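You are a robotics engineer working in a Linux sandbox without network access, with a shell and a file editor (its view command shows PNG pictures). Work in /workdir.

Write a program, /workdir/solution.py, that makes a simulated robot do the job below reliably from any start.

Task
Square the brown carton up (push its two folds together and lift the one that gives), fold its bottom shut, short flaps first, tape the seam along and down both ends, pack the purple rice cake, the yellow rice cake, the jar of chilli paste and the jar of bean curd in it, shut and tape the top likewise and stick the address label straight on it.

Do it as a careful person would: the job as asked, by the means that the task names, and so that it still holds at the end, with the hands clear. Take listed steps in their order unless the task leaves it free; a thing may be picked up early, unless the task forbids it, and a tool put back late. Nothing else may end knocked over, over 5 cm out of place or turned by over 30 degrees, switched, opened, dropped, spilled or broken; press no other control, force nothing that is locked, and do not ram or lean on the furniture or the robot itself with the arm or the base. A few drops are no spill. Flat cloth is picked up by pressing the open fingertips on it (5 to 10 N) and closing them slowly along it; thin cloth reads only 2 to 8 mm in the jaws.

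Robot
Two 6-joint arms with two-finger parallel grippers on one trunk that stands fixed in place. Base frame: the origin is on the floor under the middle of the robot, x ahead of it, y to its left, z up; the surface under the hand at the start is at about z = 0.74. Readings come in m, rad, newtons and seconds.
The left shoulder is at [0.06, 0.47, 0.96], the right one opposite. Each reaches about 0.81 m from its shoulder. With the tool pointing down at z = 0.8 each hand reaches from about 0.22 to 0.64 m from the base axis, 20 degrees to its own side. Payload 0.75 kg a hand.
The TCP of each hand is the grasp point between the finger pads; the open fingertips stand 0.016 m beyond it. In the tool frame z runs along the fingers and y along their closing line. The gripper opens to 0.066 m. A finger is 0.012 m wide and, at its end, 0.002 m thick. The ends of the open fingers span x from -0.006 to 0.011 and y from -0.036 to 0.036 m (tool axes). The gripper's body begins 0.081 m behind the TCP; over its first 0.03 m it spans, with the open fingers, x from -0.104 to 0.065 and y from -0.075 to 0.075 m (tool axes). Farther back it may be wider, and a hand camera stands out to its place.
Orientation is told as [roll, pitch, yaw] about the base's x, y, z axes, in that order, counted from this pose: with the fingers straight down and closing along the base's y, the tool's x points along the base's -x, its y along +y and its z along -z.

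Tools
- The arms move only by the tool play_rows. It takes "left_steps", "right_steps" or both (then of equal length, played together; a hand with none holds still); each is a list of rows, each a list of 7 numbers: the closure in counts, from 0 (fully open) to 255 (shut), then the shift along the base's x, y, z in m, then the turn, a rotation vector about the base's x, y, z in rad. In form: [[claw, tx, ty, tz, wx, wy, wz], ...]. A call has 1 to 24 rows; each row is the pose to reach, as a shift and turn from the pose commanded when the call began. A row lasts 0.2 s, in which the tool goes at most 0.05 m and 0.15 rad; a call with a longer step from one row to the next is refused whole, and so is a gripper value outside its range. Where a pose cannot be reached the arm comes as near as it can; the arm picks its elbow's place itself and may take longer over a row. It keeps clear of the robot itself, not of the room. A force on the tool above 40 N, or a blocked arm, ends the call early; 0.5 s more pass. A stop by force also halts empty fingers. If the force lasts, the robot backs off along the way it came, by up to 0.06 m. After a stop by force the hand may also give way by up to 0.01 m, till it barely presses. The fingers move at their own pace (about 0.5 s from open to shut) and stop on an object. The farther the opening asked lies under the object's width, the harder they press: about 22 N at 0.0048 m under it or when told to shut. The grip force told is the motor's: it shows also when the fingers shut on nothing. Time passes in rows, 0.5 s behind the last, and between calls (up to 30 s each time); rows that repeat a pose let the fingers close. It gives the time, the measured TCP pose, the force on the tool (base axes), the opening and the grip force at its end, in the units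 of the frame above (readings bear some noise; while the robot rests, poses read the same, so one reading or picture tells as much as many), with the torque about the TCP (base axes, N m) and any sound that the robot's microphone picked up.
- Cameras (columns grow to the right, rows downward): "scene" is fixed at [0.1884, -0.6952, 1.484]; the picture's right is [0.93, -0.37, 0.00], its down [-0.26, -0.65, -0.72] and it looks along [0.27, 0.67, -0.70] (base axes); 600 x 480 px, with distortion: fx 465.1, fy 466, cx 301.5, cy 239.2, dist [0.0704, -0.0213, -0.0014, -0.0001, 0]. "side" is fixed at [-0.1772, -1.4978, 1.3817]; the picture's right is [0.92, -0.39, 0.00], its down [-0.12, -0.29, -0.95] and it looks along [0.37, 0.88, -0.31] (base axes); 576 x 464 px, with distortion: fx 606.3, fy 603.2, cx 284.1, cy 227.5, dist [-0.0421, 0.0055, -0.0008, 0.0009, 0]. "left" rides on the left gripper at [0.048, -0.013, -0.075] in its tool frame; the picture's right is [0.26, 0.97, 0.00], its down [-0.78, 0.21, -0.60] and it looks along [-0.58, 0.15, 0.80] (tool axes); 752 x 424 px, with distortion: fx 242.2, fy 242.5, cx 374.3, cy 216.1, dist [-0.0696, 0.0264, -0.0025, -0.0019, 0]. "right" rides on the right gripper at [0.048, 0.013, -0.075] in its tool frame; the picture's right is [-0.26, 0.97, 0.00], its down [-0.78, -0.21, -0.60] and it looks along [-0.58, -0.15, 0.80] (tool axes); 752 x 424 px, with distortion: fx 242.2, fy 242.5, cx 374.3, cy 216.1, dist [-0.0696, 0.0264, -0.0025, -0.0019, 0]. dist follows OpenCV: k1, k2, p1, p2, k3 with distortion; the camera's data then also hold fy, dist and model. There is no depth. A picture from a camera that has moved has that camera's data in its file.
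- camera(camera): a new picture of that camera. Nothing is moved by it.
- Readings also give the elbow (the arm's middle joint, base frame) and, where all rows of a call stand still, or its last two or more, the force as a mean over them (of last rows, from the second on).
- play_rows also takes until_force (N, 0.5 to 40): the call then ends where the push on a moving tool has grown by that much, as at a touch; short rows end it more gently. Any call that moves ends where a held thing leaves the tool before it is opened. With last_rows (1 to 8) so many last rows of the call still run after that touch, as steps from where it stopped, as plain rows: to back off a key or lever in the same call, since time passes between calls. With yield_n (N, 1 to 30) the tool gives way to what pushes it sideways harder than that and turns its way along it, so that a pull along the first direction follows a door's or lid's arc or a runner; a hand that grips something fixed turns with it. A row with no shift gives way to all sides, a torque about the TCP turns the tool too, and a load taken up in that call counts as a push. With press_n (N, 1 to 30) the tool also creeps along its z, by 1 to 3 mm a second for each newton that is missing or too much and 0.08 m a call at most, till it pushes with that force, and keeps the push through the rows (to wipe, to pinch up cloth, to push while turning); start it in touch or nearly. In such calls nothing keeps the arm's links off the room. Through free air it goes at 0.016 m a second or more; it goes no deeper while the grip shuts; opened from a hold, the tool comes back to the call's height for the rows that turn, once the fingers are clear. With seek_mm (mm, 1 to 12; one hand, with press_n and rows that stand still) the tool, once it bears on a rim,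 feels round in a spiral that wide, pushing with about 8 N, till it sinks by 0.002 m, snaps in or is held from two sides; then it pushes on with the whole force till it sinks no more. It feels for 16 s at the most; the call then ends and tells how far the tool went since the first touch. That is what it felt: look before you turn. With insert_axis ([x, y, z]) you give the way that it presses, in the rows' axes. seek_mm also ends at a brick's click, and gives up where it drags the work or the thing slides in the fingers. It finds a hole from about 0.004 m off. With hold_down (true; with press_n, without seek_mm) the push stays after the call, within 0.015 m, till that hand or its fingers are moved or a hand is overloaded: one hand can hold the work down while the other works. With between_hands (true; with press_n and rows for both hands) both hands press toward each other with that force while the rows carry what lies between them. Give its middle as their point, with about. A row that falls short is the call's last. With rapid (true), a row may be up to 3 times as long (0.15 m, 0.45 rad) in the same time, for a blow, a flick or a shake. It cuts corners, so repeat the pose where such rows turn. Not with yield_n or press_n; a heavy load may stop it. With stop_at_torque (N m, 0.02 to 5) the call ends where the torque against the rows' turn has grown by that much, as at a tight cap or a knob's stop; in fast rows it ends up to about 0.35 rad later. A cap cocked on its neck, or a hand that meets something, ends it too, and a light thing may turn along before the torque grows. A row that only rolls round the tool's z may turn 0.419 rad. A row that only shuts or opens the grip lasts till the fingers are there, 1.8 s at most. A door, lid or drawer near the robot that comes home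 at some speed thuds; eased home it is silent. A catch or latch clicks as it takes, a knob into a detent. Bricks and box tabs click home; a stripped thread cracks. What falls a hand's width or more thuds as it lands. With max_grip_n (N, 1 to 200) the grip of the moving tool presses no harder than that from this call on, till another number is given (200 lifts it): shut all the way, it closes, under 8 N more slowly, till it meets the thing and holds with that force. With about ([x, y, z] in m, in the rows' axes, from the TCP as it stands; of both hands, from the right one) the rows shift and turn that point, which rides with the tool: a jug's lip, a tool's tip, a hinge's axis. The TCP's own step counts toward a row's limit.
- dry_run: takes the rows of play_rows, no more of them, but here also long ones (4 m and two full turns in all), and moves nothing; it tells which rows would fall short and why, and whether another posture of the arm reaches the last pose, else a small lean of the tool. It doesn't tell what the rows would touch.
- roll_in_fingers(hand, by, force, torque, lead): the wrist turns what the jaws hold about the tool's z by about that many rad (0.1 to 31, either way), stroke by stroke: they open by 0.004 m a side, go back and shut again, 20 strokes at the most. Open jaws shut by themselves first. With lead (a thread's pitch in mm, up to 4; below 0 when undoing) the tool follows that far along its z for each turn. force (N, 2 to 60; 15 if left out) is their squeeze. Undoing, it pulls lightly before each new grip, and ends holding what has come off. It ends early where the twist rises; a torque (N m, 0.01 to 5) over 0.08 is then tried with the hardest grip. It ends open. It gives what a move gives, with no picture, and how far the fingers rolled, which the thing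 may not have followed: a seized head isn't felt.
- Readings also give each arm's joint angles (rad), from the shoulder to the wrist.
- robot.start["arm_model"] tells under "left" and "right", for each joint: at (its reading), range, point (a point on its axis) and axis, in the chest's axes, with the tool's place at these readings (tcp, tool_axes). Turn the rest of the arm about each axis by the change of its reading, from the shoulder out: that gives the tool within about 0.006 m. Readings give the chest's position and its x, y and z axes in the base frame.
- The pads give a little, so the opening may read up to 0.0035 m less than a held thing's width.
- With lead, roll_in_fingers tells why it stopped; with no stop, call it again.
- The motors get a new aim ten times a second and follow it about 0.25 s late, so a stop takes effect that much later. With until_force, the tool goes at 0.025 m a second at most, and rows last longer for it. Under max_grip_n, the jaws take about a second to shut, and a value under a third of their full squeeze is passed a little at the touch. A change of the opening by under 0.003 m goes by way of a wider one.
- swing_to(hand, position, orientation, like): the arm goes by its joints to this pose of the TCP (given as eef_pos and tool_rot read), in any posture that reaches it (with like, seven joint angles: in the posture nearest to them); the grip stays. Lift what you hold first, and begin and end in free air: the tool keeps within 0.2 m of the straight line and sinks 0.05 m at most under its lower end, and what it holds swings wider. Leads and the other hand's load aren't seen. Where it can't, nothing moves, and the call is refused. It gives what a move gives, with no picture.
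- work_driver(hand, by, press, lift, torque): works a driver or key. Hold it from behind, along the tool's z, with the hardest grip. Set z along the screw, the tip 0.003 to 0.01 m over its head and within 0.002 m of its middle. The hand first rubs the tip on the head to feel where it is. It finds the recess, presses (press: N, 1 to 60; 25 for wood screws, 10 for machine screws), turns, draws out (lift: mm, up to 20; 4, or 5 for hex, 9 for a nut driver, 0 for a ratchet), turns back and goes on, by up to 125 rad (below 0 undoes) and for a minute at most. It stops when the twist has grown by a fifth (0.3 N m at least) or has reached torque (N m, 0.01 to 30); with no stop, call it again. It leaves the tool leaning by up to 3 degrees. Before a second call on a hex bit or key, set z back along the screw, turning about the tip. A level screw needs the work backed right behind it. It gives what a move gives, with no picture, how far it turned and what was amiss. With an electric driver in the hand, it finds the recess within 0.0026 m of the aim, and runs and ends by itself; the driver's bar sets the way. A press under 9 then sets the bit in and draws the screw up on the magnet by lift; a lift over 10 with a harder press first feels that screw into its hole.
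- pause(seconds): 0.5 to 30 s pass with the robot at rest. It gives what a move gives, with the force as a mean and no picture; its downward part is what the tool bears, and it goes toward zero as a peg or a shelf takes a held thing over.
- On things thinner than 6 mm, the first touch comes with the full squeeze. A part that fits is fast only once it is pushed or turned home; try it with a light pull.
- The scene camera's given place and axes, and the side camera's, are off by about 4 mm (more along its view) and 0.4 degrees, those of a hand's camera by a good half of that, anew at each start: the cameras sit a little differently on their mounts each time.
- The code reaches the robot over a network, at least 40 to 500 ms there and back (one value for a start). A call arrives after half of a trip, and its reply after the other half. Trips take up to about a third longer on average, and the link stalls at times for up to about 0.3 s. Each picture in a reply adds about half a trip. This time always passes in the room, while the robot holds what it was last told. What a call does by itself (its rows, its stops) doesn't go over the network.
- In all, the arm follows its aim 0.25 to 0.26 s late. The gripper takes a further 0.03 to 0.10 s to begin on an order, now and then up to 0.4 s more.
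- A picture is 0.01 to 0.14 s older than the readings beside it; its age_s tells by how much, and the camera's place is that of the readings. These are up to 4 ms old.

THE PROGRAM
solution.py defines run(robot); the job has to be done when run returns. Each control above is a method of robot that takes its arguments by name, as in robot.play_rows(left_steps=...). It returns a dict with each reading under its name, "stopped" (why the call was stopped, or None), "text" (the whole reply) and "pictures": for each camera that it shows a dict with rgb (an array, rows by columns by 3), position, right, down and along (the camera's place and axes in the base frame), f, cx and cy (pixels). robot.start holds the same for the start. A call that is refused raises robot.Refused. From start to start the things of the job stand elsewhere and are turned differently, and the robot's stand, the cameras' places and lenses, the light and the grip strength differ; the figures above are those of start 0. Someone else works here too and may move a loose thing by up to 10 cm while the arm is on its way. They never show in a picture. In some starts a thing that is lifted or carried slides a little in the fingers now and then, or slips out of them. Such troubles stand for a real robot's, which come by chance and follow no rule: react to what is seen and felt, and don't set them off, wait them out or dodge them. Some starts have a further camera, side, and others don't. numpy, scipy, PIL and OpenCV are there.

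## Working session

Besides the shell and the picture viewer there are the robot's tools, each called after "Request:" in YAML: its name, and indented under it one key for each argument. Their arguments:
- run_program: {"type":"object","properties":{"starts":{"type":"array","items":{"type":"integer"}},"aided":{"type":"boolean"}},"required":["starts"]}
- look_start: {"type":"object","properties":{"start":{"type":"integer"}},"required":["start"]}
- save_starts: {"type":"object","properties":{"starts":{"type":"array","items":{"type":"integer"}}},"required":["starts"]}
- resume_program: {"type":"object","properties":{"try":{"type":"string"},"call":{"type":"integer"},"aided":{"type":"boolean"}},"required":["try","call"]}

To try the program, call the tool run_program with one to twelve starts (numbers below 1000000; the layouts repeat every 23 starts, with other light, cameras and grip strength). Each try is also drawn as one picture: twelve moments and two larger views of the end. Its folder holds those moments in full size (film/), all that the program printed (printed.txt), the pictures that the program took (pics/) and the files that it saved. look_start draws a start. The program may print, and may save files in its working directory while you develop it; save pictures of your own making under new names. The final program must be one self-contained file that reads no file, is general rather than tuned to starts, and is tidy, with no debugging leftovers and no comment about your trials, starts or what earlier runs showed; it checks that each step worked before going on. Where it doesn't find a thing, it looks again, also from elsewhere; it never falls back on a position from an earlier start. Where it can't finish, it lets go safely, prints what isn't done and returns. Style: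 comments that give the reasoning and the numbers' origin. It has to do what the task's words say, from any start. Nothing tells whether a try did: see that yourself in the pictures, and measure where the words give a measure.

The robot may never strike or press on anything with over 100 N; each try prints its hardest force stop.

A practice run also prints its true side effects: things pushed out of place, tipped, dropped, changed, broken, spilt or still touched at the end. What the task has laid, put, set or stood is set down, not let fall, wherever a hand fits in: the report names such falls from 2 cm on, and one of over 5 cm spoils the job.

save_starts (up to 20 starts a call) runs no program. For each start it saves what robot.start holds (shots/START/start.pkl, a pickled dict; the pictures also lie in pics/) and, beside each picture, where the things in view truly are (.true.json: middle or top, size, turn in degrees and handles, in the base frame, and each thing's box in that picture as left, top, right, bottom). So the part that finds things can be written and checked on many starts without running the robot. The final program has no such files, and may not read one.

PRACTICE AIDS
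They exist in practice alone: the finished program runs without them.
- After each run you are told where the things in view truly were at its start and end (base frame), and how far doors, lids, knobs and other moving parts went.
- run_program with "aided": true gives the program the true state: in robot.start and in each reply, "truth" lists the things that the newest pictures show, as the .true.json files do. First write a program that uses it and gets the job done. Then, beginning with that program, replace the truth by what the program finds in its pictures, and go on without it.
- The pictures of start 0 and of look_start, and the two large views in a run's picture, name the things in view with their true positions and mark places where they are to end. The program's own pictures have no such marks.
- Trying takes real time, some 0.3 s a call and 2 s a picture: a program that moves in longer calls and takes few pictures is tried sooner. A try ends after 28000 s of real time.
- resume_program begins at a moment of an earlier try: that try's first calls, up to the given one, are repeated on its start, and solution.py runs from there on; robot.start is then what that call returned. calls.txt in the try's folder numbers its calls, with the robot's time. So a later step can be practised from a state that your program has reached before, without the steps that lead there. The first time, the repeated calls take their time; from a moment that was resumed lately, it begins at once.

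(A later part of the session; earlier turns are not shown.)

```bash
cd /workdir && cat src/eyes.py
```

```text
from motion import *

# ---------------------------------------------------------------- finding things

CELL = 0.004
GRID = np.stack(np.meshgrid(np.arange(0.05, 0.95, CELL), np.arange(-0.8, 0.7, CELL), TABLE, indexing="ij"), -1)[:, :, 0]


def oblong(length, width, u0=0.0, v0=0.0, hollow=None):
    """A region in a thing's own axes; with `hollow` only a rim of that width."""
    def region(u, v):
        depth = np.minimum(length / 2 - np.abs(u - u0), width / 2 - np.abs(v - v0))
        return (depth > 0) & (depth < (hollow or 1))
    return region


def ring(inner, outer, u0=0.0, v0=0.0):
    return lambda u, v: np.abs(np.hypot(u - u0, v - v0) - (inner + outer) / 2) <= (outer - inner) / 2


class Thing:
    """Something on the table: what it looks like and where it was last seen.

    Its patches (colours, height, region, weight) serve the search; its outline, in `colours`
    against what is `behind` it, serves the fit."""

    def __init__(self, name, shape, colours, patches, yaws=(0,), convex=True, behind=(GREEN,), face=None):
        self.name, self.shape, self.colours, self.patches, self.yaws = name, shape, colours, patches, yaws
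        self.convex, self.behind, self.face = convex, behind, face or shape
        self.place = None

    def search(self, views, others=(), within=None):
        """The place at which the patches best match the pictures laid over the table, if any does.

        A pixel counts for a patch where it has the patch's colour, and against it where the table shows."""
        free = [~view.silhouette(others, 2) if others else True for view in views]
        maps = []
        for colours, height, _, _ in self.patches:
            votes = np.array([view.sample((view.shows(*colours) & clear) * 1 - (view.shows(GREEN) & (GREEN not in colours)),
                                          GRID + Z * height) for view, clear in zip(views, free)])
            voters = len(views) if GREEN in colours else np.maximum(np.abs(votes).sum(axis=0), 1)
            maps.append((votes.sum(axis=0) / voters).astype(np.float32))
        near = np.linalg.norm(GRID - self.place.centre, axis=2) < within if within else True
        steps = np.arange(-66, 67) * CELL
        offsets = np.stack(np.meshgrid(steps, steps, 0.0, indexing="ij"), -1)[:, :, 0]
        best, place = 0.0, None
        for yaw in self.yaws:
            u, v, _ = np.moveaxis(offsets @ turn(Z, yaw), -1, 0)
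            scores = []
            for evidence, (_, _, region, weight) in zip(maps, self.patches):
                kernel = region(u, v).astype(np.float32)
                scores.append(cv2.filter2D(evidence, -1, kernel / kernel.sum(), borderType=cv2.BORDER_CONSTANT) * weight)
            # The first patch has to be there: at least a quarter of it.
            score = np.where(near & (scores[0] > 0.25 * self.patches[0][3]), sum(scores), 0)
            if score.max() > best:
                best, place = score.max(), Place(*GRID.reshape(-1, 3)[score.argmax(), :2], yaw)
        return place

    def fit(self, views, place, others=(), trusted=None):
        outlines = outlines_of(views, self.face(place), self.colours, others, self.convex, self.behind)
        return Fit(lambda *values: self.face(Place(*values)), place.values, (0.02, 0.02, 15), outlines, trusted)


def outlines_of(views, parts, colours, others=(), convex=False, behind=(GREEN,), slack=0.015):
    """In each picture the border of the coloured pieces that lie mostly where the parts are expected."""
    outlines = []
    for view in views:
        distance = np.linalg.norm(np.vstack(parts).mean(axis=0) - view.position)
        expected = view.silhouette(parts, slack * view.f / distance)
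        mask = view.shows(*colours) & ~(view.silhouette(others, 2) if others else np.False_)
        # Closing joins across creases and gaps; opening takes off the fringes of other things.
        pieces = [piece for piece in blobs(grow(grow(grow(grow(mask, -1), 3), -4), 2), 25)
                  if (piece & expected).sum() > 0.6 * piece.sum()]
        if pieces:
            mask = grow(np.any(pieces, axis=0), 1) & mask | np.any(pieces, axis=0)
            if convex:
                hull = cv2.convexHull(np.argwhere(mask)[:, ::-1].astype(np.int32))
                mask = cv2.fillConvexPoly(np.zeros(mask.shape, np.uint8), hull, 1) > 0
            outlines.append(view.outline(mask, behind))
    return outlines


def flap_ends_in(views, parts):
    """In each picture the cut edges on large pieces of card near where the ends of the carton's flaps are expected."""
    edges = []
    for view in views:
        distance = np.linalg.norm(np.vstack(parts).mean(axis=0) - view.position)
        card = np.any(blobs(grow(grow(grow(view.shows(BROWN, ORANGE), 2), -8), 6), 1500), axis=0)
        within = card & view.silhouette([flap[1::2] for flap in parts[1:]], 0.04 * view.f / distance)
        if within.any():
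            edges.append(view.cut_edges(within))
    return edges


def contrast_along(view, place, height, reach, slant):
    """The contrast on lines along a carton, 0.001 m apart and up to `reach` to either side; and the lines' points."""
    contrast = cv2.GaussianBlur(np.hypot(*np.gradient(view.light)), (0, 0), 1.5)
    u, v = np.meshgrid(np.linspace(-0.115, 0.035, 60), np.arange(-reach, reach + 0.0005, 0.001))
    points = place.centre + np.stack([u, v + slant * (u + 0.08), 0 * u + height], axis=-1) @ place.axes.T
    return np.median(view.sample(contrast, points), axis=1), points


def seam_in(view, aligned, place, height):
    """The line where the long flaps meet, as an outline; it is empty if the line doesn't stand out."""
    lines, points = max((contrast_along(aligned, place, height, 0.012, slant) for slant in np.linspace(-0.06, 0.06, 13)),
                        key=lambda found: found[0].max())
    pixels = aligned.project(points[lines.argmax()])[:None if lines.max() > 2.5 * np.median(lines) else 0]
    return view, pixels, np.ones(len(pixels), bool)


def cake(name, colour):
    """A band of print runs round its middle, so the ends count most."""
    return Thing(name, cake_shape, (colour,), [((colour,), 0.022, oblong(0.112, 0.04), 0.5),
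                                               ((colour,), 0.022, oblong(0.026, 0.036, 0.043), 0.5),
                                               ((colour,), 0.022, oblong(0.026, 0.036, -0.043), 0.5),
                                               ((GREEN,), 0.015, oblong(0.16, 0.09, hollow=0.012), 0.3)], range(-90, 90, 10))


def jar(name, colour):
    return Thing(name, jar_shape, (colour,), [((colour,), JAR_HEIGHT, ring(0, 0.021), 1),
                                              ((GREEN,), JAR_HEIGHT, ring(0.03, 0.04), 0.5)])


def things_of_the_job():
    """In the order of the search: what is found first hides its colours from the later ones."""
    return [
        Thing("flat carton", flat_shape, (BROWN,), [((BROWN,), 0.012, oblong(0.4, 0.27), 1),
                                                    ((GREEN,), 0.005, oblong(0.46, 0.33, hollow=0.02), 0.5)],
              range(-135, -44, 5)),
        Thing("tape gun", gun_shape, (RED, ORANGE), [((ORANGE,), 0.053, ring(0.04, 0.053, *ROLL[:2]), 1),
                                                     ((RED,), 0.053, ring(0, 0.034, *ROLL[:2]), 1),
                                                     ((RED,), 0.04, oblong(0.125, 0.018, *HANDLE[:2]), 1)],
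              range(-180, 180, 6), convex=False),
        cake("purple rice cake", PURPLE), cake("yellow rice cake", YELLOW),
        jar("jar of chilli paste", RED), jar("jar of bean curd", YELLOW),
        Thing("leaflet", leaflet_shape, (), [((LIGHT,), 0.015, oblong(0.03, 0.39, 0.02), 1),
                                             ((GREEN,), 0, oblong(0.03, 0.41, -0.02), 1),
                                             ((CREAM, BROWN), 0.13, oblong(0.08, 0.39, 0.08), 3)], range(-40, 41, 4)),
        Thing("label feeder", feeder_shape, (LIGHT,), [((LIGHT,), FEEDER[2], oblong(0.108, 0.07), 1),
                                                       ((DARK,), FEEDER[2], oblong(0.115, 0.108, 0.026, hollow=0.014), 1),
                                                       ((GREEN,), 0.04, oblong(0.23, 0.2, 0.015, hollow=0.02), 0.7)],
              range(-60, 61, 6), convex=False, behind=(GREEN, DARK), face=label_shape)]


class Carton:
    """The squared carton: its place, the height of its rim, the angles of its upper flaps and how far it is out of square."""

    def __init__(self, place, rim):
        self.place, self.rim, self.short, self.long, self.skew = place, rim, (0, 0), (0, 0), 0.0

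    def shape(self, x, y, yaw, skew, *angles):
        place = Place(x, y, yaw)
        return [points + np.outer(place.local(points)[:, 1], place.u) * np.radians(skew)
                for points in carton_shape(place, self.rim, angles[:2], angles[2:])]

    @property
    def values(self):
        return vec(*self.place.values, self.skew, *self.short, *self.long)

    def at(self, u=0.0, v=0.0, z=0.0):
        """A point counted from the middle of the rim."""
        return self.place.at(u, v, self.rim + z)


class Worker(Robot):
    """The robot with its cameras and what it knows of the things."""

    def __init__(self, robot):
        super().__init__(robot)
        self.casts = {name: colour_cast(picture["rgb"]) for name, picture in robot.start["pictures"].items()}
        self.scene_error = np.zeros(6)
        self.things = {thing.name: thing for thing in things_of_the_job()}
        self.flat, self.gun, *_, self.leaflet, self.feeder = self.things.values()
        self.goods = [thing for name, thing in self.things.items() if "cake" in name or "jar" in name]
        self.table = self.plan = self.tube = self.carton = None

    def view(self, name, arm=None):
        return View(self.robot.camera(camera=name)["pictures"][name], self.casts[name], arm)

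    def look(self, *arms):
        """Pictures from the scene camera and from these hands."""
        return [self.view("scene").corrected(self.scene_error)] + [self.view(arm.name, arm) for arm in arms]

    def gaze(self, arm, target, toward, pitch, distance):
        """A way point from which the hand's camera has the target in the clear strip beside the fingers.

        The hand leans by `pitch` toward the level direction, or further if it has no room like that."""
        toward = unit(toward * vec(1, 1, 0))
        point = vec(0.048, -0.013 * arm.side, -0.075) + vec(-0.3, 0.12 * arm.side, 1) * (distance + 0.075)
        ways = [Way(target, frame(lean(toward, pitch + more), -toward), point, gap=FULL_OPENING) for more in (0, 7, -7, 14, 21, 28)]
        return max(ways, key=lambda way: min(self.room.room_for(arm, [way]), 0.03))

    def alike(self, thing):
        """The parts of other things that could be mistaken for this one."""
        colours = set(thing.patches[0][0] + thing.colours) if thing.colours else {BROWN}
        return [part for other in self.things.values() if other is not thing and other.place
                and colours & set(other.colours) for part in other.shape(other.place)]

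    def find(self, thing, views, within=None, trusted=None):
        """Search the pictures for the thing and fit its outline. Returns the fit, or None if it doesn't show."""
        others = self.alike(thing)
        place = thing.search(views, others, within)
        if place is None:
            return None
        if thing.colours:
            fit = thing.fit(views, place, others, trusted)
            # The yellow jar can pass for a cake's end; the true cake then is the next best match and has the longer outline.
            if thing.name == "yellow rice cake" and not within:
                second = thing.search(views, others + thing.shape(place)) or place
                fit = max(fit, thing.fit(views, second, others, trusted), key=lambda fit: fit.support * fit.agreement ** 2)
            if fit.support < 25 or fit.agreement < (0.82 if thing.shape is jar_shape else 0.5):
                return None
            place = Place(*fit.values)
        self.note(thing, place)
        return fit if thing.colours else True

    def survey(self):
        """Look over the table, from further poses until everything has been found."""
        views = [View(self.robot.start["pictures"]["scene"], self.casts["scene"])]
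        for count, (x, y, pitch, yaw) in enumerate(((0.27, 0.16, -3, -15), (0.33, 0.37, -3, -20), (0.42, 0.25, -12, 0),
                                                    (0.3, 0.15, 10, 30), (0.4, 0.45, 15, -45))):
            self.travel({arm: Way(vec(x, y * arm.side, 1.13), turn(Z, yaw * arm.side) @ turn(Y, -pitch) @ DOWN, gap=FULL_OPENING)
                         for arm in self.arms})
            views += [self.view(arm.name, arm) for arm in self.arms]
            views += [self.view("scene")] if count % 2 else []
            fit = count and self.find(self.flat, views)
            if not fit:
                continue
            # The large carton shows how each camera is off, so the small things agree between the pictures.
            aligned = [fit.corrected(view) for view in views]
            self.scene_error = fit.errors.get("scene", self.scene_error)
            for thing in self.things.values():
                if thing is not self.flat:
                    self.note(thing, None)
            missing = [thing.name for thing in self.things.values() if thing is not self.flat and not self.find(thing, aligned)]
            if set(missing) <= {"leaflet"}:
                green = blobs(grow(np.any([view.sample(view.shows(GREEN), GRID, False) for view in aligned], axis=0), -2), 1000)
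                self.table = ConvexHull(GRID[np.any(green, axis=0)][:, :2]).equations
                return
        raise Failed("not everything was found on the table")

    def on_table(self, points):
        """How far the outermost point lies within the table's edge."""
        return -(points[:, :2] @ self.table[:, :2].T + self.table[:, 2]).max()

    def find_again(self, thing, arm):
        """Look for a thing that is not where it was: round its last place first, then over the whole table."""
        for x, y, within in ((*thing.place.centre[:2], 0.18), (0.4, 0.3 * arm.side, None), (0.55, 0.1 * arm.side, None),
                             (0.3, 0.05 * arm.side, None)):
            target = vec(np.clip(x, 0.3, 0.58), y, TABLE)
            self.travel({arm: self.gaze(arm, target, target - arm.shoulder, 5, 0.3)})
            if self.find(thing, self.look(arm), within):
                return
        raise Failed("the %s is nowhere to be seen" % thing.name)

    def stand_back(self, target):
        """Both hands go where their cameras see the target from either side; returns the pictures."""
        self.travel({arm: self.gaze(arm, target, X * 0.5 - Y * arm.side, 20, 0.27) for arm in self.arms})
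        return self.look(*self.arms)

    def rest(self, *arms):
        self.travel({arm: Way(vec(0.3, 0.4 * arm.side, 1.08), DOWN, gap=FULL_OPENING) for arm in arms})

    def fit_carton(self, views, shape, guesses, spread, flap_ends=False):
        """The best fit of a shape of the carton from these guesses; if none serves, from wherever card shows."""
        gun = gun_shape(self.gun.place) if self.gun.place else ()

        def fit_from(start):
            parts = shape(*start)
            return Fit(shape, start, spread, outlines_of(views, parts, (BROWN, ORANGE), gun) + (flap_ends_in(views, parts) if flap_ends else []))

        # Wherever it has got to, it stands where no picture shows the table.
        votes = sum(view.sample(view.shows(BROWN) * 1 - view.shows(GREEN) * 2, GRID + Z * 0.06) for view in views)
        depth = cv2.GaussianBlur(np.maximum(votes, 0).astype(np.float32) ** 5, (0, 0), 0.06 / CELL)
        seen = GRID.reshape(-1, 3)[depth.argmax(), :2] - guesses[0][:2]
        fits = []
        for (dx, dy), turned in [((0, 0), 0)] + [(seen, turned) for turned in (0, 20, -20, 40, -40, 60, -60, 80, -80)]:
            fits += [fit_from(vec(x + dx, y + dy, yaw + turned, *rest)) for x, y, yaw, *rest in guesses]
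            best = max(fits, key=lambda fit: fit.support * fit.agreement)
            if best.support > 60 and best.agreement > 0.72:
                break
        # A fit that has come far began with the wrong outlines, so it is done again from there.
        before = guesses[0]
        for _ in range(3):
            if not Place(*best.values[:3]).near(Place(*before[:3]), 0.015, 5):
                before = best.values
                best = max(best, fit_from(vec(*before[:3], *guesses[0][3:])), fit_from(before), key=lambda fit: fit.support * fit.agreement)
        if best.support < 40 or best.agreement < 0.6:
            raise Failed("the carton does not look as it should")
        self.room.put("carton", best.parts)
        return best

    def expect(self, **changes):
        """Take note of what has been done to the carton."""
        vars(self.carton).update(changes)
        self.room.put("carton", self.carton.shape(*self.carton.values))

    def fit_on_carton(self, views, shape, spread, outline, behind=(GREEN,), seam_views=()):
        """Fit a thing together with the shut carton, whose outline and seam show how the cameras are off.

        shape(place, *values) gives the thing's parts for a place of the carton, and outline(parts, carton's parts)
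        its outlines. Returns the values, or None if the thing doesn't show."""
        height = self.carton.rim + BOARD / 2

        def both(x, y, yaw, *values):
            place = Place(x, y, yaw)
            return [place.box((LENGTH, WIDTH / 2, 0.001), v=WIDTH / 4, z=height - 0.001), *carton_shape(place, height), *shape(place, *values)]

        def chosen(outlines, which):
            return [(*outline[:3], lambda parts: parts[which]) for outline in outlines]

        guess, seams = vec(*self.carton.place.values, *np.zeros(len(spread))), []
        parts = both(*guess)
        for _ in range(2):
            carton = chosen(outlines_of(views, parts[1:2], (BROWN, ORANGE), parts[2:], behind=behind), slice(1, 2))
            thing = chosen(outline(parts[2:], parts[1:2]), slice(2, None))
            fit = Fit(both, guess, (0.008, 0.008, 3, *spread), thing + carton + seams)
            parts, place = fit.parts, Place(*fit.values[:3])
            seams = chosen([seam_in(view, fit.corrected(view), place, height) for view in seam_views], slice(1))
        if fit.support < 120 or fit.agreeing[:sum(len(outline[1]) for outline in thing)].sum() < 40:
            return None
        self.expect(place=place)
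        return fit.values[3:]

    def see_carton(self, views=None, long=()):
        """Measure the carton's place and flaps; without pictures given, from poses that suit.

        `long` lists the angles at which the long flaps may stand, if that is in doubt."""
        carton = self.carton
        if views is None:
            views = self.stand_back(carton.at(z=-0.02))
        if long:
            fit = self.fit_carton(views, carton.shape, [(*carton.values[:6], angle, angle) for angle in long], (0.02, 0.02, 5, 3) + (0.1,) * 4)
            carton.place, carton.long = Place(*fit.values[:3]), fit.values[6:]
        # Flaps that lie level hardly show in the outline, so they are left as they are.
        fit = self.fit_carton(views, carton.shape, [carton.values], (0.02, 0.02, 5, 3, *np.where(carton.values[4:] > 80, 0.1, 8)), min(carton.long) < 80)
        carton.place, carton.skew, carton.short, carton.long = Place(*fit.values[:3]), fit.values[3], fit.values[4:6], fit.values[6:]
```

```bash
cd /workdir && cat src/goods.py && cat dev/harness.py dev/stages.py dev/watch.py dev/stub.py
```

```text
from eyes import *

# ---------------------------------------------------------------- where the work is done


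def beside_the_folds(w, flat, height=0.0):
    """Fingertips that stand ready to squeeze the flat carton from both sides."""
    return {arm: Way(flat.at(-arm.side * (FLAT[0] / 2 + 0.012), 0, height), frame(lean(inward, tilt), -inward), TOE, gap=0.03)
            for arm, tilt in zip(w.arms, (6, 15)) for inward in [flat.u * arm.side]}


class Plan:
    """The carton's places during the job.

    They lie where both arms reach with bent wrists, and as far to the right as the feeder demands.
    For taping the seam runs at a slant, so that the gun passes the arms' plate at its near end."""

    def __init__(self, w):
        feeder, neighbours = feeder_shape(w.feeder.place), Room()
        fixed = [part for thing in (w.feeder, w.gun, w.leaflet) if thing.place for part in thing.shape(thing.place)]
        neighbours.put("fixed", fixed)
        self.gun = None

        def first_clear(places, margin):
            gaps = [min(separation([place.box((LENGTH, WIDTH, UPSIDE_DOWN))], feeder), margin) for place in places]
            return places[int(np.argmax(gaps))]

        def flat_fits(place):
            """Both hands have to get in beside the folds; apart from that, the usual place is best."""
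            gaps = [neighbours.room_for(arm, [arm.eased(way)]) for arm, way in beside_the_folds(w, place).items()]
            unusual = np.linalg.norm((place.values - (0.445, -0.13, -90)) * (2, 1, 0.006))
            return min(*gaps, separation(flat_shape(place), fixed) - 0.005, 0.011) - 0.05 * unusual

        shifts = np.arange(0, 0.071, 0.005)
        self.flat = max(itertools.starmap(Place, itertools.product((0.42, 0.432, 0.445), np.arange(-0.22, -0.07, 0.0075), (-100, -95, -90, -85))),
                        key=flat_fits)
        self.squared = first_clear([Place(0.437, -0.12 - shift, -90) for shift in shifts], 0.135)
        self.standing = first_clear([Place(0.39, -0.08 - shift, -90) for shift in shifts], 0.06)
        self.taping = first_clear([Place(0.382 - shift / 5, -0.07 - shift, -31 - 50 * shift) for shift in shifts], 0.05)
        self.packing = first_clear([Place(0.4 - shift / 5, -0.025 - shift, -32 - 100 * shift) for shift in shifts], 0.035)

    def kept_free(self, flat):
        """The space that the carton and the left hand beside it need, the flat carton's way included."""
        return [np.vstack(flat_shape(flat) + flat_shape(self.flat)), self.flat.box((0.08, 0.09, 0.1), u=-FLAT[0] / 2),
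                self.squared.box((0.24, 0.12, 0.1), u=-LENGTH / 2), self.standing.box((LENGTH + 0.04, WIDTH + 0.04, 0.1)),
                *(place.box((LENGTH + 0.04, WIDTH + 0.05, 0.1)) for place in (self.taping, self.packing))]


# ---------------------------------------------------------------- the goods

def is_jar(thing):
    return thing.shape is jar_shape


class Grasp:
    """The left hand's fingers astride one of the goods, leaning by `pitch` toward the heading `yaw`."""

    def __init__(self, thing, place, yaw, pitch):
        self.yaw, self.pitch = yaw, pitch
        toward = turn(Z, yaw) @ X
        # A cake is held beyond its middle, so that the hand stays clear of the carton's near end.
        at = place.at(z=0.04) if is_jar(thing) else place.at(z=0.021) + toward * 0.012
        self.way = Way(at, frame(lean(toward, pitch), -toward), gap=FULL_OPENING)

    def back(self, distance):
        return self.way.moved(-self.way.R[:, 2] * distance, gap=FULL_OPENING)


def packing_pitch(thing):
    """The lean that lets the hand's body pass over the carton's flaps while the thing stands level in it."""
    return 30 if is_jar(thing) else 15


def best_grasp(w, room, thing, place, pitches):
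    """The grasp with the most room round the hand, and that room."""
    outward = heading(place.centre - w.left.shoulder)
    best = (-np.inf, None, -1.0)
    for pitch in pitches:
        for yaw in outward + np.arange(-120, 121, 10) if is_jar(thing) else (place.yaw, place.yaw + 180):
            grasp = Grasp(thing, place, yaw, pitch)
            ways = [grasp.back(distance) for distance in (0, 0.03, 0.07)] + [grasp.way.moved(Z * 0.05)]
            clear = room.room_for(w.left, ways, [thing.name])
            score = min(clear, 0.015) - 1e-5 * abs(wrap(yaw - outward)) - 1e-4 * abs(pitch - pitches[0])
            best = max(best, (score, grasp, clear), key=lambda entry: entry[0])
    return best[1:]


def room_when_packed(w, thing, place):
    """The room round the hand that takes the thing from this place when the carton stands open."""
    room = w.room.plus("carton", carton_shape(w.plan.packing, UPRIGHT, (0, 0), (-30, -30)))
    for gone in (w.flat, *w.goods[:w.goods.index(thing)]):
        room.drop(gone.name)
    return best_grasp(w, room, thing, place, (packing_pitch(thing),))[1]


def pick(w, thing, pitches):
    """Take one of the goods, after a last look from just in front of it. Returns the grasp."""
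    left = w.left
    for count in range(5):
        planned = thing.place
        grasp, clear = best_grasp(w, w.room, thing, planned, pitches)
        # The hand's model is some millimetres too large; after a second look a tight grasp is tried too.
        if clear < (-0.012 if count else -0.004):
            w.find_again(thing, left)
            continue
        w.travel({left: grasp.back(0.07)})
        if not w.find(thing, [w.view("left", left)], 0.05, left):
            w.find_again(thing, left)
            continue
        if not thing.place.near(planned, 0.025, 180 if is_jar(thing) else 15):
            continue
        turned = 0 if is_jar(thing) else wrap(thing.place.yaw - planned.yaw, 180)
        grasp = Grasp(thing, thing.place, grasp.yaw + turned, grasp.pitch)
        w.go({left: grasp.back(0.05)}, within=0.002)
        if w.move({left: grasp.way}, step=0.015) and left.behind() @ grasp.way.R[:, 2] < 0.01:
            w.grip(left, 0.0)
            if 0.042 < left.width < 0.058:
                points = (thing.shape(thing.place)[0][::3] - grasp.way.p) @ grasp.way.R
                left.carry(thing, 2.2, points.mean(axis=0), points)
                w.room.drop(thing.name)
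                w.go({left: grasp.way.moved(Z * 0.05)}, step=0.02)
                return grasp
            w.grip(left, FULL_OPENING)
        w.go({left: grasp.back(0.07)})
    raise Failed("the %s could not be gripped" % thing.name)


def free_spot(w, thing, pitch):
    """A place on the table, out of the way, from which the thing can be packed later; and the grasp there."""
    busy = w.plan.kept_free(w.flat.place or w.plan.flat)
    others = [part for other in (*w.goods, w.feeder) if other is not thing and other.place for part in other.shape(other.place)]
    crowd = Room().plus("others", others).plus("work", busy)
    spots = []
    for x, y, yaw in itertools.product(np.arange(0.3, 0.65, 0.02), np.arange(0.14, 0.62, 0.02), (0,) if is_jar(thing) else range(-90, 90, 30)):
        place = Place(x, y, yaw)
        points = thing.shape(place)[0]
        if w.on_table(points) > 0.03:
            spots.append((min(crowd.distance(points).min(), 0.045) - 0.03 * np.hypot(x - 0.42, y - 0.3), place))
    for _, place in sorted(spots, key=lambda spot: -spot[0])[:300]:
        grasp, clear = best_grasp(w, w.room, thing, place, (pitch,))
        if clear > 0.012 and room_when_packed(w, thing, place) > 0.018:
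            return place, grasp
    raise Failed("there is no room to set the %s down" % thing.name)


def set_aside(w, thing, pitch):
    """Set what the left hand holds down on a free spot."""
    left = w.left
    place, grasp = free_spot(w, thing, pitch)
    w.travel({left: grasp.way.moved(Z * 0.05)}, pace=0.7)
    w.move({left: grasp.way.moved(-Z * 0.001)}, step=0.012)
    left.empty()
    w.grip(left, FULL_OPENING)
    w.note(thing, place)
    w.go({left: grasp.back(0.07)})


def move_aside(w, thing):
    first = packing_pitch(thing)
    set_aside(w, thing, pick(w, thing, (first, 15, 0, -15, -30, 40, 50, 60)).pitch)


def clear_the_place(w):
    """Goods that would be in the carton's way, or out of reach beside it, go further left; the freest first."""
    w.plan = w.plan or Plan(w)
    busy = w.plan.kept_free(w.flat.place)
    for _ in range(2 * len(w.goods)):
        in_the_way = [thing for thing in w.goods if separation(thing.shape(thing.place), busy) < 0.008
                      or room_when_packed(w, thing, thing.place) < 0.008]
        if not in_the_way:
            return
        move_aside(w, max(in_the_way, key=lambda thing: best_grasp(w, w.room, thing, thing.place, (15, -15))[1]))
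    raise Failed("the goods could not be cleared away")
"""development harness: logs against the truth, marks for resuming"""
import sys, os, pickle, traceback, time
sys.path[:0]=['/workdir/src','/workdir/dev']
from eyes import *
import eyes, motion
np.set_printoptions(precision=3, suppress=True, linewidth=200)
class Tap:
    """wraps the robot: keeps the time and the truth"""
    def __init__(s,robot):
        s._r=robot; s.start=robot.start; s.t=robot.start.get('time',0); s.truth={}; s.fresh={}; s.take(robot.start); s.Refused=getattr(robot,'Refused',Exception); s.calls=0
    def take(s,r):
        for t in r.get('truth') or []: k=t['name'].replace('brown carton ',''); s.truth[k]=t; s.fresh[k]=s.t
    def __getattr__(s,name):
        def call(**k):
            r=getattr(s._r,name)(**k); s.t=r.get('time',s.t); s.take(r); s.calls+=1
            if r.get('stopped'): log('!',caller(),r['stopped'][:200])
            for l in r['text'].split('\n'):
                if 'as far as' in l: trace('!',caller(),l[:120])
            return r
        return call
TAP=None
def mm(e): return ','.join('%d'%round(x*1e3) for x in e)
def trace(*a):
    with open('trace.txt','a') as f: print('%4.0f'%TAP.t,*a,file=f)
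def log(*a): print('%4.0f'%TAP.t,*a); trace(*a)
def caller():
    f=[f for f in traceback.extract_stack() if '/src/' in f.filename and 'motion' not in f.filename and f.name[0]!='<'][-1]; return '%s:%d'%(f.name,f.lineno)
def now(k): return TAP.truth.get(k) if TAP.fresh.get(k,-9)>=TAP.t-0.01 else None
def true_place(name):
    if name=='flat carton':
        t=now('brown carton')
        if not t: return None
        return np.r_[(vec(*t['centre'])+turn(Z,t['yaw'])@X*0.085)[:2],t['yaw']]
    t=now({'tape gun':'red tape gun','label feeder':'address label'}.get(name,name))
    return t and np.r_[t['centre'][:2],t['yaw']+(0 if 'gun' in name else 90)]
def angles(): return ' '.join('%s=%.0f'%(''.join(w[0] for w in k.split()),v['now']) for k,v in sorted(TAP.truth.items()) if 'now' in v and now(k))
def state(w,tag='',to=log,arms=None): to(tag,' | '.join('%s p%s e%s F%s w%.0f'%(a.name[0],','.join('%.1f'%x for x in a.point(a.goal.point)*1e3),mm(-a.behind()),mm(a.force/1e3),a.width*1e3) for a in arms or w.arms))
def save_picture(name,ims,c=3):
    import vis; vis.sheet(ims,c,1,name)
def install():
    find=Worker.find
    def logged_find(w,thing,views,within=None,trusted=None):
        f=find(w,thing,views,within,trusted); t=true_place(thing.name)
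        if not f: log('find',thing.name,'NOT FOUND',t)
        else:
            p=thing.place.values
            (log if t is not None and np.linalg.norm(p[:2]-t[:2])>(0.012 if within else 0.035) else trace)('find',thing.name,p.round(2),'' if t is None else 'err %s,%.0f'%(mm(p[:2]-t[:2]),0 if 'jar' in thing.name else wrap(p[2]-t[2],180)),'' if f is True else '%d/%.2f'%(f.support,f.agreement))
        return f
    Worker.find=logged_find
    fc=Worker.fit_carton
    def logged_fit(w,views,shape,guess,spread,trusted=False):
        try: f=fc(w,views,shape,guess,spread,trusted)
        except Failed: log('carton fit FAILED',guess[0],now('brown carton'),angles()); raise
        t=now('brown carton'); e=''
        if t:
            P=Place(*f.values[:3]); l=P.local(vec(*t['centre'])); e='true u%d v%d yaw%.0f tilt%d'%(l[0]*1e3,(l[1]-np.sign(l[1])*0.085*(t['tilt']>45))*1e3,wrap(t['yaw']-P.yaw,180),t['tilt'])
        (log if f.agreement<0.66 else trace)('carton',f.values[:2],f.values[2:].round(),'%d/%.2f'%(f.support,f.agreement),e,angles()); return f
    Worker.fit_carton=logged_fit
    move=Robot.move
    def logged_move(w,paths,**k):
        try: return move(w,paths,**k)
        finally: state(w,'#%d %s'%(TAP.calls,caller()),trace,list(listed(paths)))
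    Robot.move=logged_move
    init=Failed.__init__
    def logged_init(e,*a):
        init(e,*a)
        if 'cannot reach' not in a[0]: log('(%s) %s'%(caller(),a[0]))
    Failed.__init__=logged_init
    route=Room.route
    def logged_route(room,arm,way,*a,**k):
        r=route(room,arm,way,*a,**k)
        if room.miss>0.012: log('route of',arm.name,'short by %.0f mm'%(room.miss*1e3),'in',[f.name for f in traceback.extract_stack()[-6:-2] if f.name not in('<dictcomp>','travel')][-2:])
        return r
    Room.route=logged_route
VERBOSE=[True]
def run_stages(robot,stages,make,resume=None,until=None,tries=3):
    """stages: [(name,function)]; resume=(run folder, stage name done)"""
    global TAP
    install(); marks={}
    if resume:
        marks=pickle.load(open('/workdir/%s/marks.pkl'%resume[0],'rb')); t,blob=marks[resume[1]]; w=loads(blob)
        TAP=w.robot=Tap(robot); TAP.t,TAP.calls=t; names=[n for n,_ in stages]; stages=stages[names.index(resume[1])+1:]
    else:
        TAP=Tap(robot); w=make(TAP)
    for name,stage in stages:
        import job
        for k in range(tries):
            try: stage(w); break
            except Exception as e:
                log('FAILED in',name,'' if isinstance(e,Failed) and 'cannot reach' not in str(e) else repr(e),*['%s:%d'%(os.path.basename(f.filename)[:-3],f.lineno) for f in traceback.extract_tb(e.__traceback__) if '/src/' in f.filename and 'motion' not in f.filename]); state(w,to=trace)
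                w.look(*w.arms); trace(angles())
                if k==tries-1 or not isinstance(e,Failed): return w
                job.let_go(w)
        if name in('tape1','tape2','label','pack'): w.look(*w.arms)
        trace('done',name); print('%s@%d'%(name,TAP.calls),end=' '); marks[name]=((TAP.t,TAP.calls),dumps(w)); pickle.dump(marks,open('marks.pkl','wb'))
        if name==until: break
    return w
def dumps(w):
    d=dict(w.__dict__); d.pop('robot'); d['things']={k:t.place for k,t in w.things.items()}
    for k in ('flat','gun','feeder','goods','leaflet'): d.pop(k)
    return pickle.dumps(d)
def slim(v): return dict(rgb=v.rgb,position=v.position,axes=v.axes,lens=v.lens,dist=v.dist,pivot=v.pivot,mount=getattr(v.mount,'name','scene'),cast=(chroma(v.rgb)[0]-v.shade)[0,0])
def fat(d,arms={}):
    arm=None if d['mount']=='scene' else arms.setdefault(d['mount'],Arm.__new__(Arm))
    if arm: arm.p=d['pivot']; arm.name=d['mount']
    v=View(dict(rgb=d['rgb'],position=d['position'],right=d['axes'][0],down=d['axes'][1],along=d['axes'][2],f=d['lens'][0,0],fy=d['lens'][1,1],cx=d['lens'][0,2],cy=d['lens'][1,2],dist=d['dist']),d['cast'],arm); v.pivot=d['pivot']; return v
def dump(name,obj): pickle.dump(obj,open('%s_%d.pkl'%(name,TAP.calls),'wb'))
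def loads(blob):
    d=pickle.loads(blob); w=Worker.__new__(Worker); places=d.pop('things'); w.__dict__.update(d)
    w.things={t.name:t for t in things_of_the_job()}
    for k,p in places.items(): w.things[k].place=p
    w.flat,w.gun,*_,w.leaflet,w.feeder=w.things.values(); w.goods=[t for n,t in w.things.items() if 'cake' in n or 'jar' in n]
    return w
def true_gun(w):
    """the gun's true origin and axes from the truth, near to the hand's reading"""
    g=now('red tape gun')
    if not g: return None
    c=vec(*g['centre']); h=vec(*g['handles'][0])-c; G0=w.right.R@frame(lean(X,54),X).T
    def pose(x): return rot(x[:3])@G0@rot(Y*x[3])
    def f(x):
        G=pose(x)
        return np.r_[(G@vec(-0.093,-0.0175,0)-h)/0.0006,(np.degrees(np.arccos(G[2,2]))-g['tilt'])/0.4,wrap(heading(G[:,0])-g['yaw'])*np.hypot(*G[:2,0])/0.4,x[:3]/0.06,x[3]/0.5]
    return c,pose(least_squares(f,np.zeros(4)).x)
def true_carton(w):
    t=now('brown carton'); P=w.carton.place
    if not t: return None
    l=P.local(vec(*t['centre'])); Q=Place(*t['centre'][:2],P.yaw+wrap(t['yaw']-P.yaw,180))
    return Q.moved(v=-np.sign(l[1])*0.085)
def true_roller(w):
    """roller in the true carton's axes from its rim, and the gun's roll/yaw against the carton"""
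    g,P=true_gun(w),true_carton(w)
    if g is None or P is None: return None
    a=g[1][:,2]@P.axes
    return P.local(g[0]+g[1]@ROLLER)-Z*w.carton.rim,np.degrees(np.arcsin(a[[0,2]])),round(np.degrees(np.arctan2(g[1][:,0]@P.u,-g[1][2,0])))
from harness import *
from job import *
STAGES=[('survey',Worker.survey),('clear',clear_the_place),('square',square_up),('stand',stand_on_its_top),('bottom',fold_bottom),('tape1',tape_shut),
        ('over',turn_over),('pack',pack),('top',fold_top),('tape2',tape_shut),('label',stick_label)]
"""extra logging against the truth"""
from stages import *
import tape, harness
def watch(stroke=True):
    al=tape.Stroke.align
    def align(s,w,rolling=False):
        lk=w.look; got=[]; w.look=lambda *a: got.append(lk(*a)) or got[-1]
        pre=dict(carton=copy.deepcopy(w.carton),p=w.right.p,R=w.right.R,point=w.right.goal.point,in_hand=s.in_hand.copy(),rolling=rolling,lp=w.left.p,lR=w.left.R)
        try: return align2(s,w,rolling)
        finally:
            del w.look; P=true_carton(w)
            dump('align',dict(pre,views=[slim(v) for v in got[0]],gun=true_gun(w),true=P and P.values,angles=angles()))
    def align2(s,w,rolling=False):
        r0=s.roller.copy(); here=lambda: w.right.point(w.right.goal.point+s.roller-r0); before=here(); r=al(s,w,rolling); t=true_roller(w)
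        loc=lambda p: w.carton.place.local(p)-Z*w.carton.rim
        trace('align'+'R'*rolling,'moved',mm(loc(here())-loc(before)),'left over',t and mm(t[0]-loc(here())),'true',t and (mm(t[0]),t[2])); return r
    gb=tape.gap_between_flaps
    def gap(view,carton):
        r=gb(view,carton); P=true_carton(type('W',(),dict(carton=carton))); trace('gap',mm([r]),'true carton off',P and mm(carton.place.local(P.at(-0.08))-vec(-0.08,0,0))); return r
    tape.gap_between_flaps=gap
    tape.Stroke.align=align
    def probe(s,w):
        P=w.carton.place
        try: trace('probe'); copy.copy(s).align(w,True)
        except Failed: pass
        w.expect(place=P)
    tape.Stroke.probe=probe
    bs=tape.bare_spots
    def bare(w):
        b=bs(w); (log if b else trace)('bare',[mm(x) for x in b]); return b
    tape.bare_spots=bare
    mv=Robot.move
    def watched(w,paths,**k):
        r=mv(w,paths,**k); c=caller()
        if stroke and c.startswith('lay_') and w.right in listed(paths) and w.right.goal.push.any() and traceback.extract_stack()[-2].name!='bear' and not(c.startswith('lay_far') and k.get('step')==0.006):
            w.look(); t=true_roller(w); trace('   true',c,t and (mm(t[0]),t[1].round(),t[2]),'w%.1f'%(w.right.width*1e3),now('brown carton') and (mm(now('brown carton')['centre']),now('brown carton')['tilt']),'')
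        return r
    Robot.move=watched
    import label
    sl=label.see_label
    def see(w,shape,spread,views):
        r=sl(w,shape,spread,views); t=now('address label'); P=true_carton(w)
        log('label',None if r is None else (mm(r[:3] if len(r)>3 else r[:2]),(r[3:] if len(r)>3 else r[2:]).round()),'true',t and P and (mm(P.local(vec(*t['centre']))-Z*w.carton.rim),round(wrap(t['yaw']-P.yaw,180)),t['tilt'])); return r
    label.see_label=see
import sys; sys.path.insert(0,'/workdir/dev')
from watch import *
def run(robot):
    watch()
    run_stages(robot,STAGES,Worker)
```

```bash
cd /workdir && cat dev/ed.py dev/dryall.sh dev/tapes.py dev/res.sh dev/tr.sh dev/build.py; ls runs | tail -30
```

```text
def sub(p,old,new,n=1):
    p='/workdir/src/%s.py'%p if '/' not in p else p
    s=open(p).read(); assert old in s,(p,old); open(p,'w').write(s.replace(old,new) if n==0 else s.replace(old,new,n))
def between(p,a,b,new):
    p='/workdir/src/%s.py'%p if '/' not in p else p
    s=open(p).read(); i=s.index(a); j=s.index(b,i) if b else len(s); open(p,'w').write(s[:i]+new+s[j:])
#!/bin/bash
cd /workdir; (python3 dev/dry.py 0 1 2 3 4 5 6 7 8 9 10 > /tmp/d1.txt 2>&1 &  python3 dev/dry.py 11 12 13 14 15 16 17 18 19 20 21 22 > /tmp/d2.txt 2>&1; wait); cat /tmp/d1.txt /tmp/d2.txt | cut -c1-${1:-420}
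"""per stroke: true roller at the stations and the result"""
import sys,glob,re
for d in sorted(sum([glob.glob('/workdir/runs/'+g) for g in sys.argv[1:]],[])):
    row=[]; 
    for l in open(d+'/trace.txt'):
        m=re.match(r" *(\d+) +true (lay_\w+):(\d+) \('([-\d,]+)', array\(\[(.*?)\]\), (-?\d+)\)",l)
        if m: row.append((m[2],int(m[3]),[int(x) for x in m[4].split(',')],[int(float(x)) for x in m[5].split(',')],int(m[6])))
        m=re.match(r" *(\d+) alignR moved (\S+) left over (\S+)",l)
        if m: row.append(('A',0,m[2],m[3],0))
        if 'probe' in l and len(l)<14: row.append(('P',0,0,0,0))
        if 'does not show' in l: row.append(('A',0,'x','x',0))
        m=re.match(r" *(\d+) bare (.*)",l)
        if m:
            s=''
            last={}
            for r in row:
                if r[0] not in 'AP': last[(r[0],r[1])]=r
            for r in row:
                if r[0]=='P': s+=' P'
                elif r[0]=='A': s+=' A[%s]'%(r[3])
                elif last[(r[0],r[1])] is r: s+=' %s(%d,%d,%d r%d)'%(r[0][4],*r[2],r[3][1])
            print(d[-11:].replace('_start','_'),s,'=>',m[2].replace("'",'')); row=[]
#!/bin/bash
# res.sh RUN_START stage_done until [tries]: writes the stub for a resumed run and prints the call number
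cat > /workdir/solution.py <<F
import sys; sys.path.insert(0,'/workdir/dev')
from watch import *
def run(robot):
    watch()
    run_stages(robot,STAGES,Worker,resume=('runs/${1/_/_start}','$2'),until='$3',tries=${4:-1})
F
grep -o "$2@[0-9]*" /workdir/runs/${1/_/_start}/printed.txt
#!/bin/bash
# tr.sh RUN_START pattern
grep -E "$2" /workdir/runs/${1/_/_start}/trace.txt | cut -c1-${3:-200}
#!/usr/bin/env python3
"""concatenate src/ into one file"""
import re,sys
order='core sight room motion eyes goods square fold pack tape label job'.split()
head=open('/workdir/src/header.txt').read()
body=[]
for n in order:
    s=open('/workdir/src/%s.py'%n).read()
    s=re.sub(r'^from (%s) import \*\n'%'|'.join(order),'',s,flags=re.M)
    s=re.sub(r'^.*# dev\n','',s,flags=re.M)
    body.append(s.strip('\n'))
out=head+'\n\n\n'.join(body)+'\n'
open(sys.argv[1] if len(sys.argv)>1 else '/workdir/solution.py','w').write(out)
print(len(out.split('\n')),'lines')
077_start14
077_start6
078_start1
078_start10
078_start12
078_start13
078_start14
078_start8
079_start12
080_start15
080_start17
080_start18
080_start19
080_start20
080_start21
080_start22
080_start4
081_start22
082_start4
083_start20
084_start26
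084_start27
084_start28
084_start29
084_start30
084_start31
084_start32
084_start33
084_start34
084_start35
```

```bash
cd /workdir && python3 dev/tapes.py '084_*' | cut -c1-330
```

```text
084_26  f(91,15,28 r-3) t(84,-4,13 r1) A[4,1,-7] t(64,-3,13 r-1) t(-75,-13,13 r1) n(-63,-20,13 r1) P A[x] n(-134,-15,-32 r4) n(-133,-16,-64 r3) n(-144,-19,-51 r2) => [-110,2, -90,2, -70,2, -50,2, -30,2, -10,2, -122,-12, -122,-30, -122,-46]
084_26  f(90,11,24 r-3) t(79,-1,14 r0) A[2,2,-7] t(64,0,13 r-1) t(-74,-4,13 r0) n(-64,-13,14 r1) P A[x] n(-134,-14,-31 r3) n(-134,-13,-66 r2) n(-145,-13,-51 r2) => [-122,-12, -122,-30, -122,-46]
084_26  f(89,16,30 r-5) t(79,3,14 r0) A[4,5,-8] t(63,2,13 r-1) t(-74,-6,13 r0) n(-66,-15,13 r2) P A[x] n(-134,-11,-23 r3) n(-135,-11,-59 r3) n(-142,-10,-48 r1) => []
084_26  f(122,10,13 r-6) t(88,-4,12 r1) A[-2,3,-8] t(56,-7,12 r1) t(-79,-5,11 r2) n(-66,-10,12 r1) P A[7,9,-9] n(-136,-14,-43 r3) n(-135,-15,-73 r3) n(-149,-8,-57 r1) => [-122,-12, -122,-30, -122,-46]
084_26  f(77,16,21 r-5) t(80,-3,12 r1) A[-3,-1,-8] t(59,-4,12 r0) t(-80,-4,12 r1) n(-68,-19,12 r1) P A[9,6,-7] n(-136,-12,-33 r3) n(-138,-13,-70 r3) n(-147,-7,-55 r1) => [-122,-12, -122,-30, -122,-46]
084_26  f(84,16,27 r-7) t(82,-8,12 r1) A[-5,-1,-7] t(62,-6,12 r-1) t(-81,-6,12 r0) n(-71,-18,12 r1) P A[8,8,-11] n(-139,-14,-25 r3) n(-136,-15,-56 r3) n(-146,-15,-50 r2) => [-122,-12, -122,-30, -122,-46]
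084_27  f(134,3,6 r0) t(90,1,13 r-1) A[0,1,-6] t(62,1,13 r-1) t(-83,3,14 r-1) n(-99,16,13 r-6) P A[9,9,1] n(-132,17,-15 r-6) n(-133,14,-54 r-5) n(-139,11,-48 r-1) => []
084_27  f(126,-4,7 r1) t(81,0,12 r-1) A[-2,3,-3] t(64,-3,11 r-1) t(-81,-1,12 r-2) n(-99,2,14 r-5) P A[14,0,3] n(-138,-2,-19 r-4) n(-138,3,-52 r-5) n(-146,2,-49 r-4) => [122,-30, 122,-46]
084_27  f(134,-8,-4 r1) t(79,1,12 r-1) A[-1,6,-8] t(61,2,12 r-1) t(-80,0,12 r-1) n(-96,4,12 r-5) P A[8,7,0] n(-138,6,-17 r-5) n(-137,6,-52 r-5) n(-144,6,-51 r-4) => []
084_29  f(90,6,28 r-2) A[12,0,-4] t(93,-3,13 r-1) A[7,-1,-4] t(69,-10,13 r0) t(-72,-8,13 r0) n(-69,-15,15 r-1) P A[9,11,-5] n(-135,-7,-19 r0) n(-132,-2,-53 r-1) n(-142,-5,-47 r-1) => [122,-12]
084_29  f(91,10,30 r-3) t(83,-7,13 r0) A[5,-1,-3] t(66,-7,14 r0) t(-73,-9,13 r1) n(-69,-14,14 r-1) P A[7,2,-2] n(-133,-6,-25 r0) n(-133,-5,-59 r0) n(-145,-6,-48 r0) => [122,-12, 122,-30]
084_29  f(85,5,31 r-3) t(80,-9,13 r0) A[8,-2,-4] t(66,-6,14 r0) t(-74,-8,13 r1) n(-71,-13,14 r-1) P A[7,7,-3] n(-132,-7,-23 r0) n(-134,-6,-57 r0) n(-141,-7,-47 r0) => [122,-12]
084_30  f(133,-1,12 r-1) t(75,2,13 r0) A[0,-1,-2] t(58,-1,13 r0) t(-86,5,13 r0) n(-83,0,13 r0) P A[2,2,1] n(-134,-5,-50 r-6) n(-137,-10,-87 r-8) n(-158,-6,-51 r1) => [-122,-12]
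084_30  f(85,7,25 r-3) t(74,1,13 r0) A[-2,2,-3] t(56,2,14 r0) t(-87,9,13 r0) n(-84,3,12 r0) P A[4,3,-1] n(-132,11,-39 r1) n(-131,9,-68 r1) n(-142,11,-52 r0) => []
084_30  f(69,3,27 r-1) t(70,-1,12 r-1) A[-2,2,-1] t(59,-4,11 r0) t(-84,-1,11 r0) n(-92,-3,10 r0) P A[-1,6,0] n(-138,0,-29 r-1) n(-138,-1,-63 r-3) n(-146,2,-49 r-2) => []
084_31  f(89,20,23 r-5) t(78,7,13 r0) A[4,0,-11] t(65,-3,13 r0) t(-81,1,13 r1) n(-74,-8,14 r2) P A[12,-9,-5] n(-132,5,-35 r2) n(-132,4,-71 r2) n(-147,8,-56 r0) => []
084_31  f(98,2,20 r-3) A[0,4,-4] t(88,-1,12 r0) A[0,2,-3] t(59,-3,11 r0) t(-90,-2,12 r1) n(-96,-12,11 r1) P A[7,-4,-11] n(-138,-5,-21 r1) n(-137,-7,-56 r1) n(-151,-5,-48 r1) => []
084_32  f(124,9,13 r-3) t(83,1,13 r0) A[13,4,-3] t(74,-4,13 r1) t(-69,-4,13 r1) n(-83,-2,13 r0) P A[x] n(-132,-2,-25 r0) n(-134,-3,-58 r-1) n(-140,0,-48 r0) => []
084_33  f(96,16,22 r-5) t(95,4,13 r-1) A[0,4,-3] t(58,2,14 r0) t(-77,4,13 r0) n(-77,2,12 r0) P A[13,-5,-4] n(-133,1,-33 r2) n(-132,3,-62 r2) n(-139,5,-49 r1) => []
084_33  f(75,12,28 r-1) t(71,-8,12 r1) A[-1,3,-5] t(59,-3,12 r0) t(-78,-2,11 r0) n(-83,-5,11 r0) P A[3,-14,-5] n(-135,-3,-22 r2) n(-136,-2,-50 r1) n(-147,-4,-51 r0) => []
084_34  f(94,12,29 r-4) t(84,0,14 r0) A[2,1,-8] t(63,-5,13 r1) t(-75,-6,13 r2) n(-59,-8,14 r2) P A[17,6,-13] n(-133,-3,-36 r3) n(-131,-3,-69 r3) n(-139,0,-48 r1) => []
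084_34  f(70,8,26 r-3) A[1,2,-8] t(87,-7,11 r0) A[1,2,-9] t(62,-3,12 r0) t(-74,-4,11 r1) n(-67,-9,12 r0) P A[50,20,-12] n(-138,-1,-33 r1) n(-138,-4,-65 r2) n(-147,-1,-51 r0) => []
```

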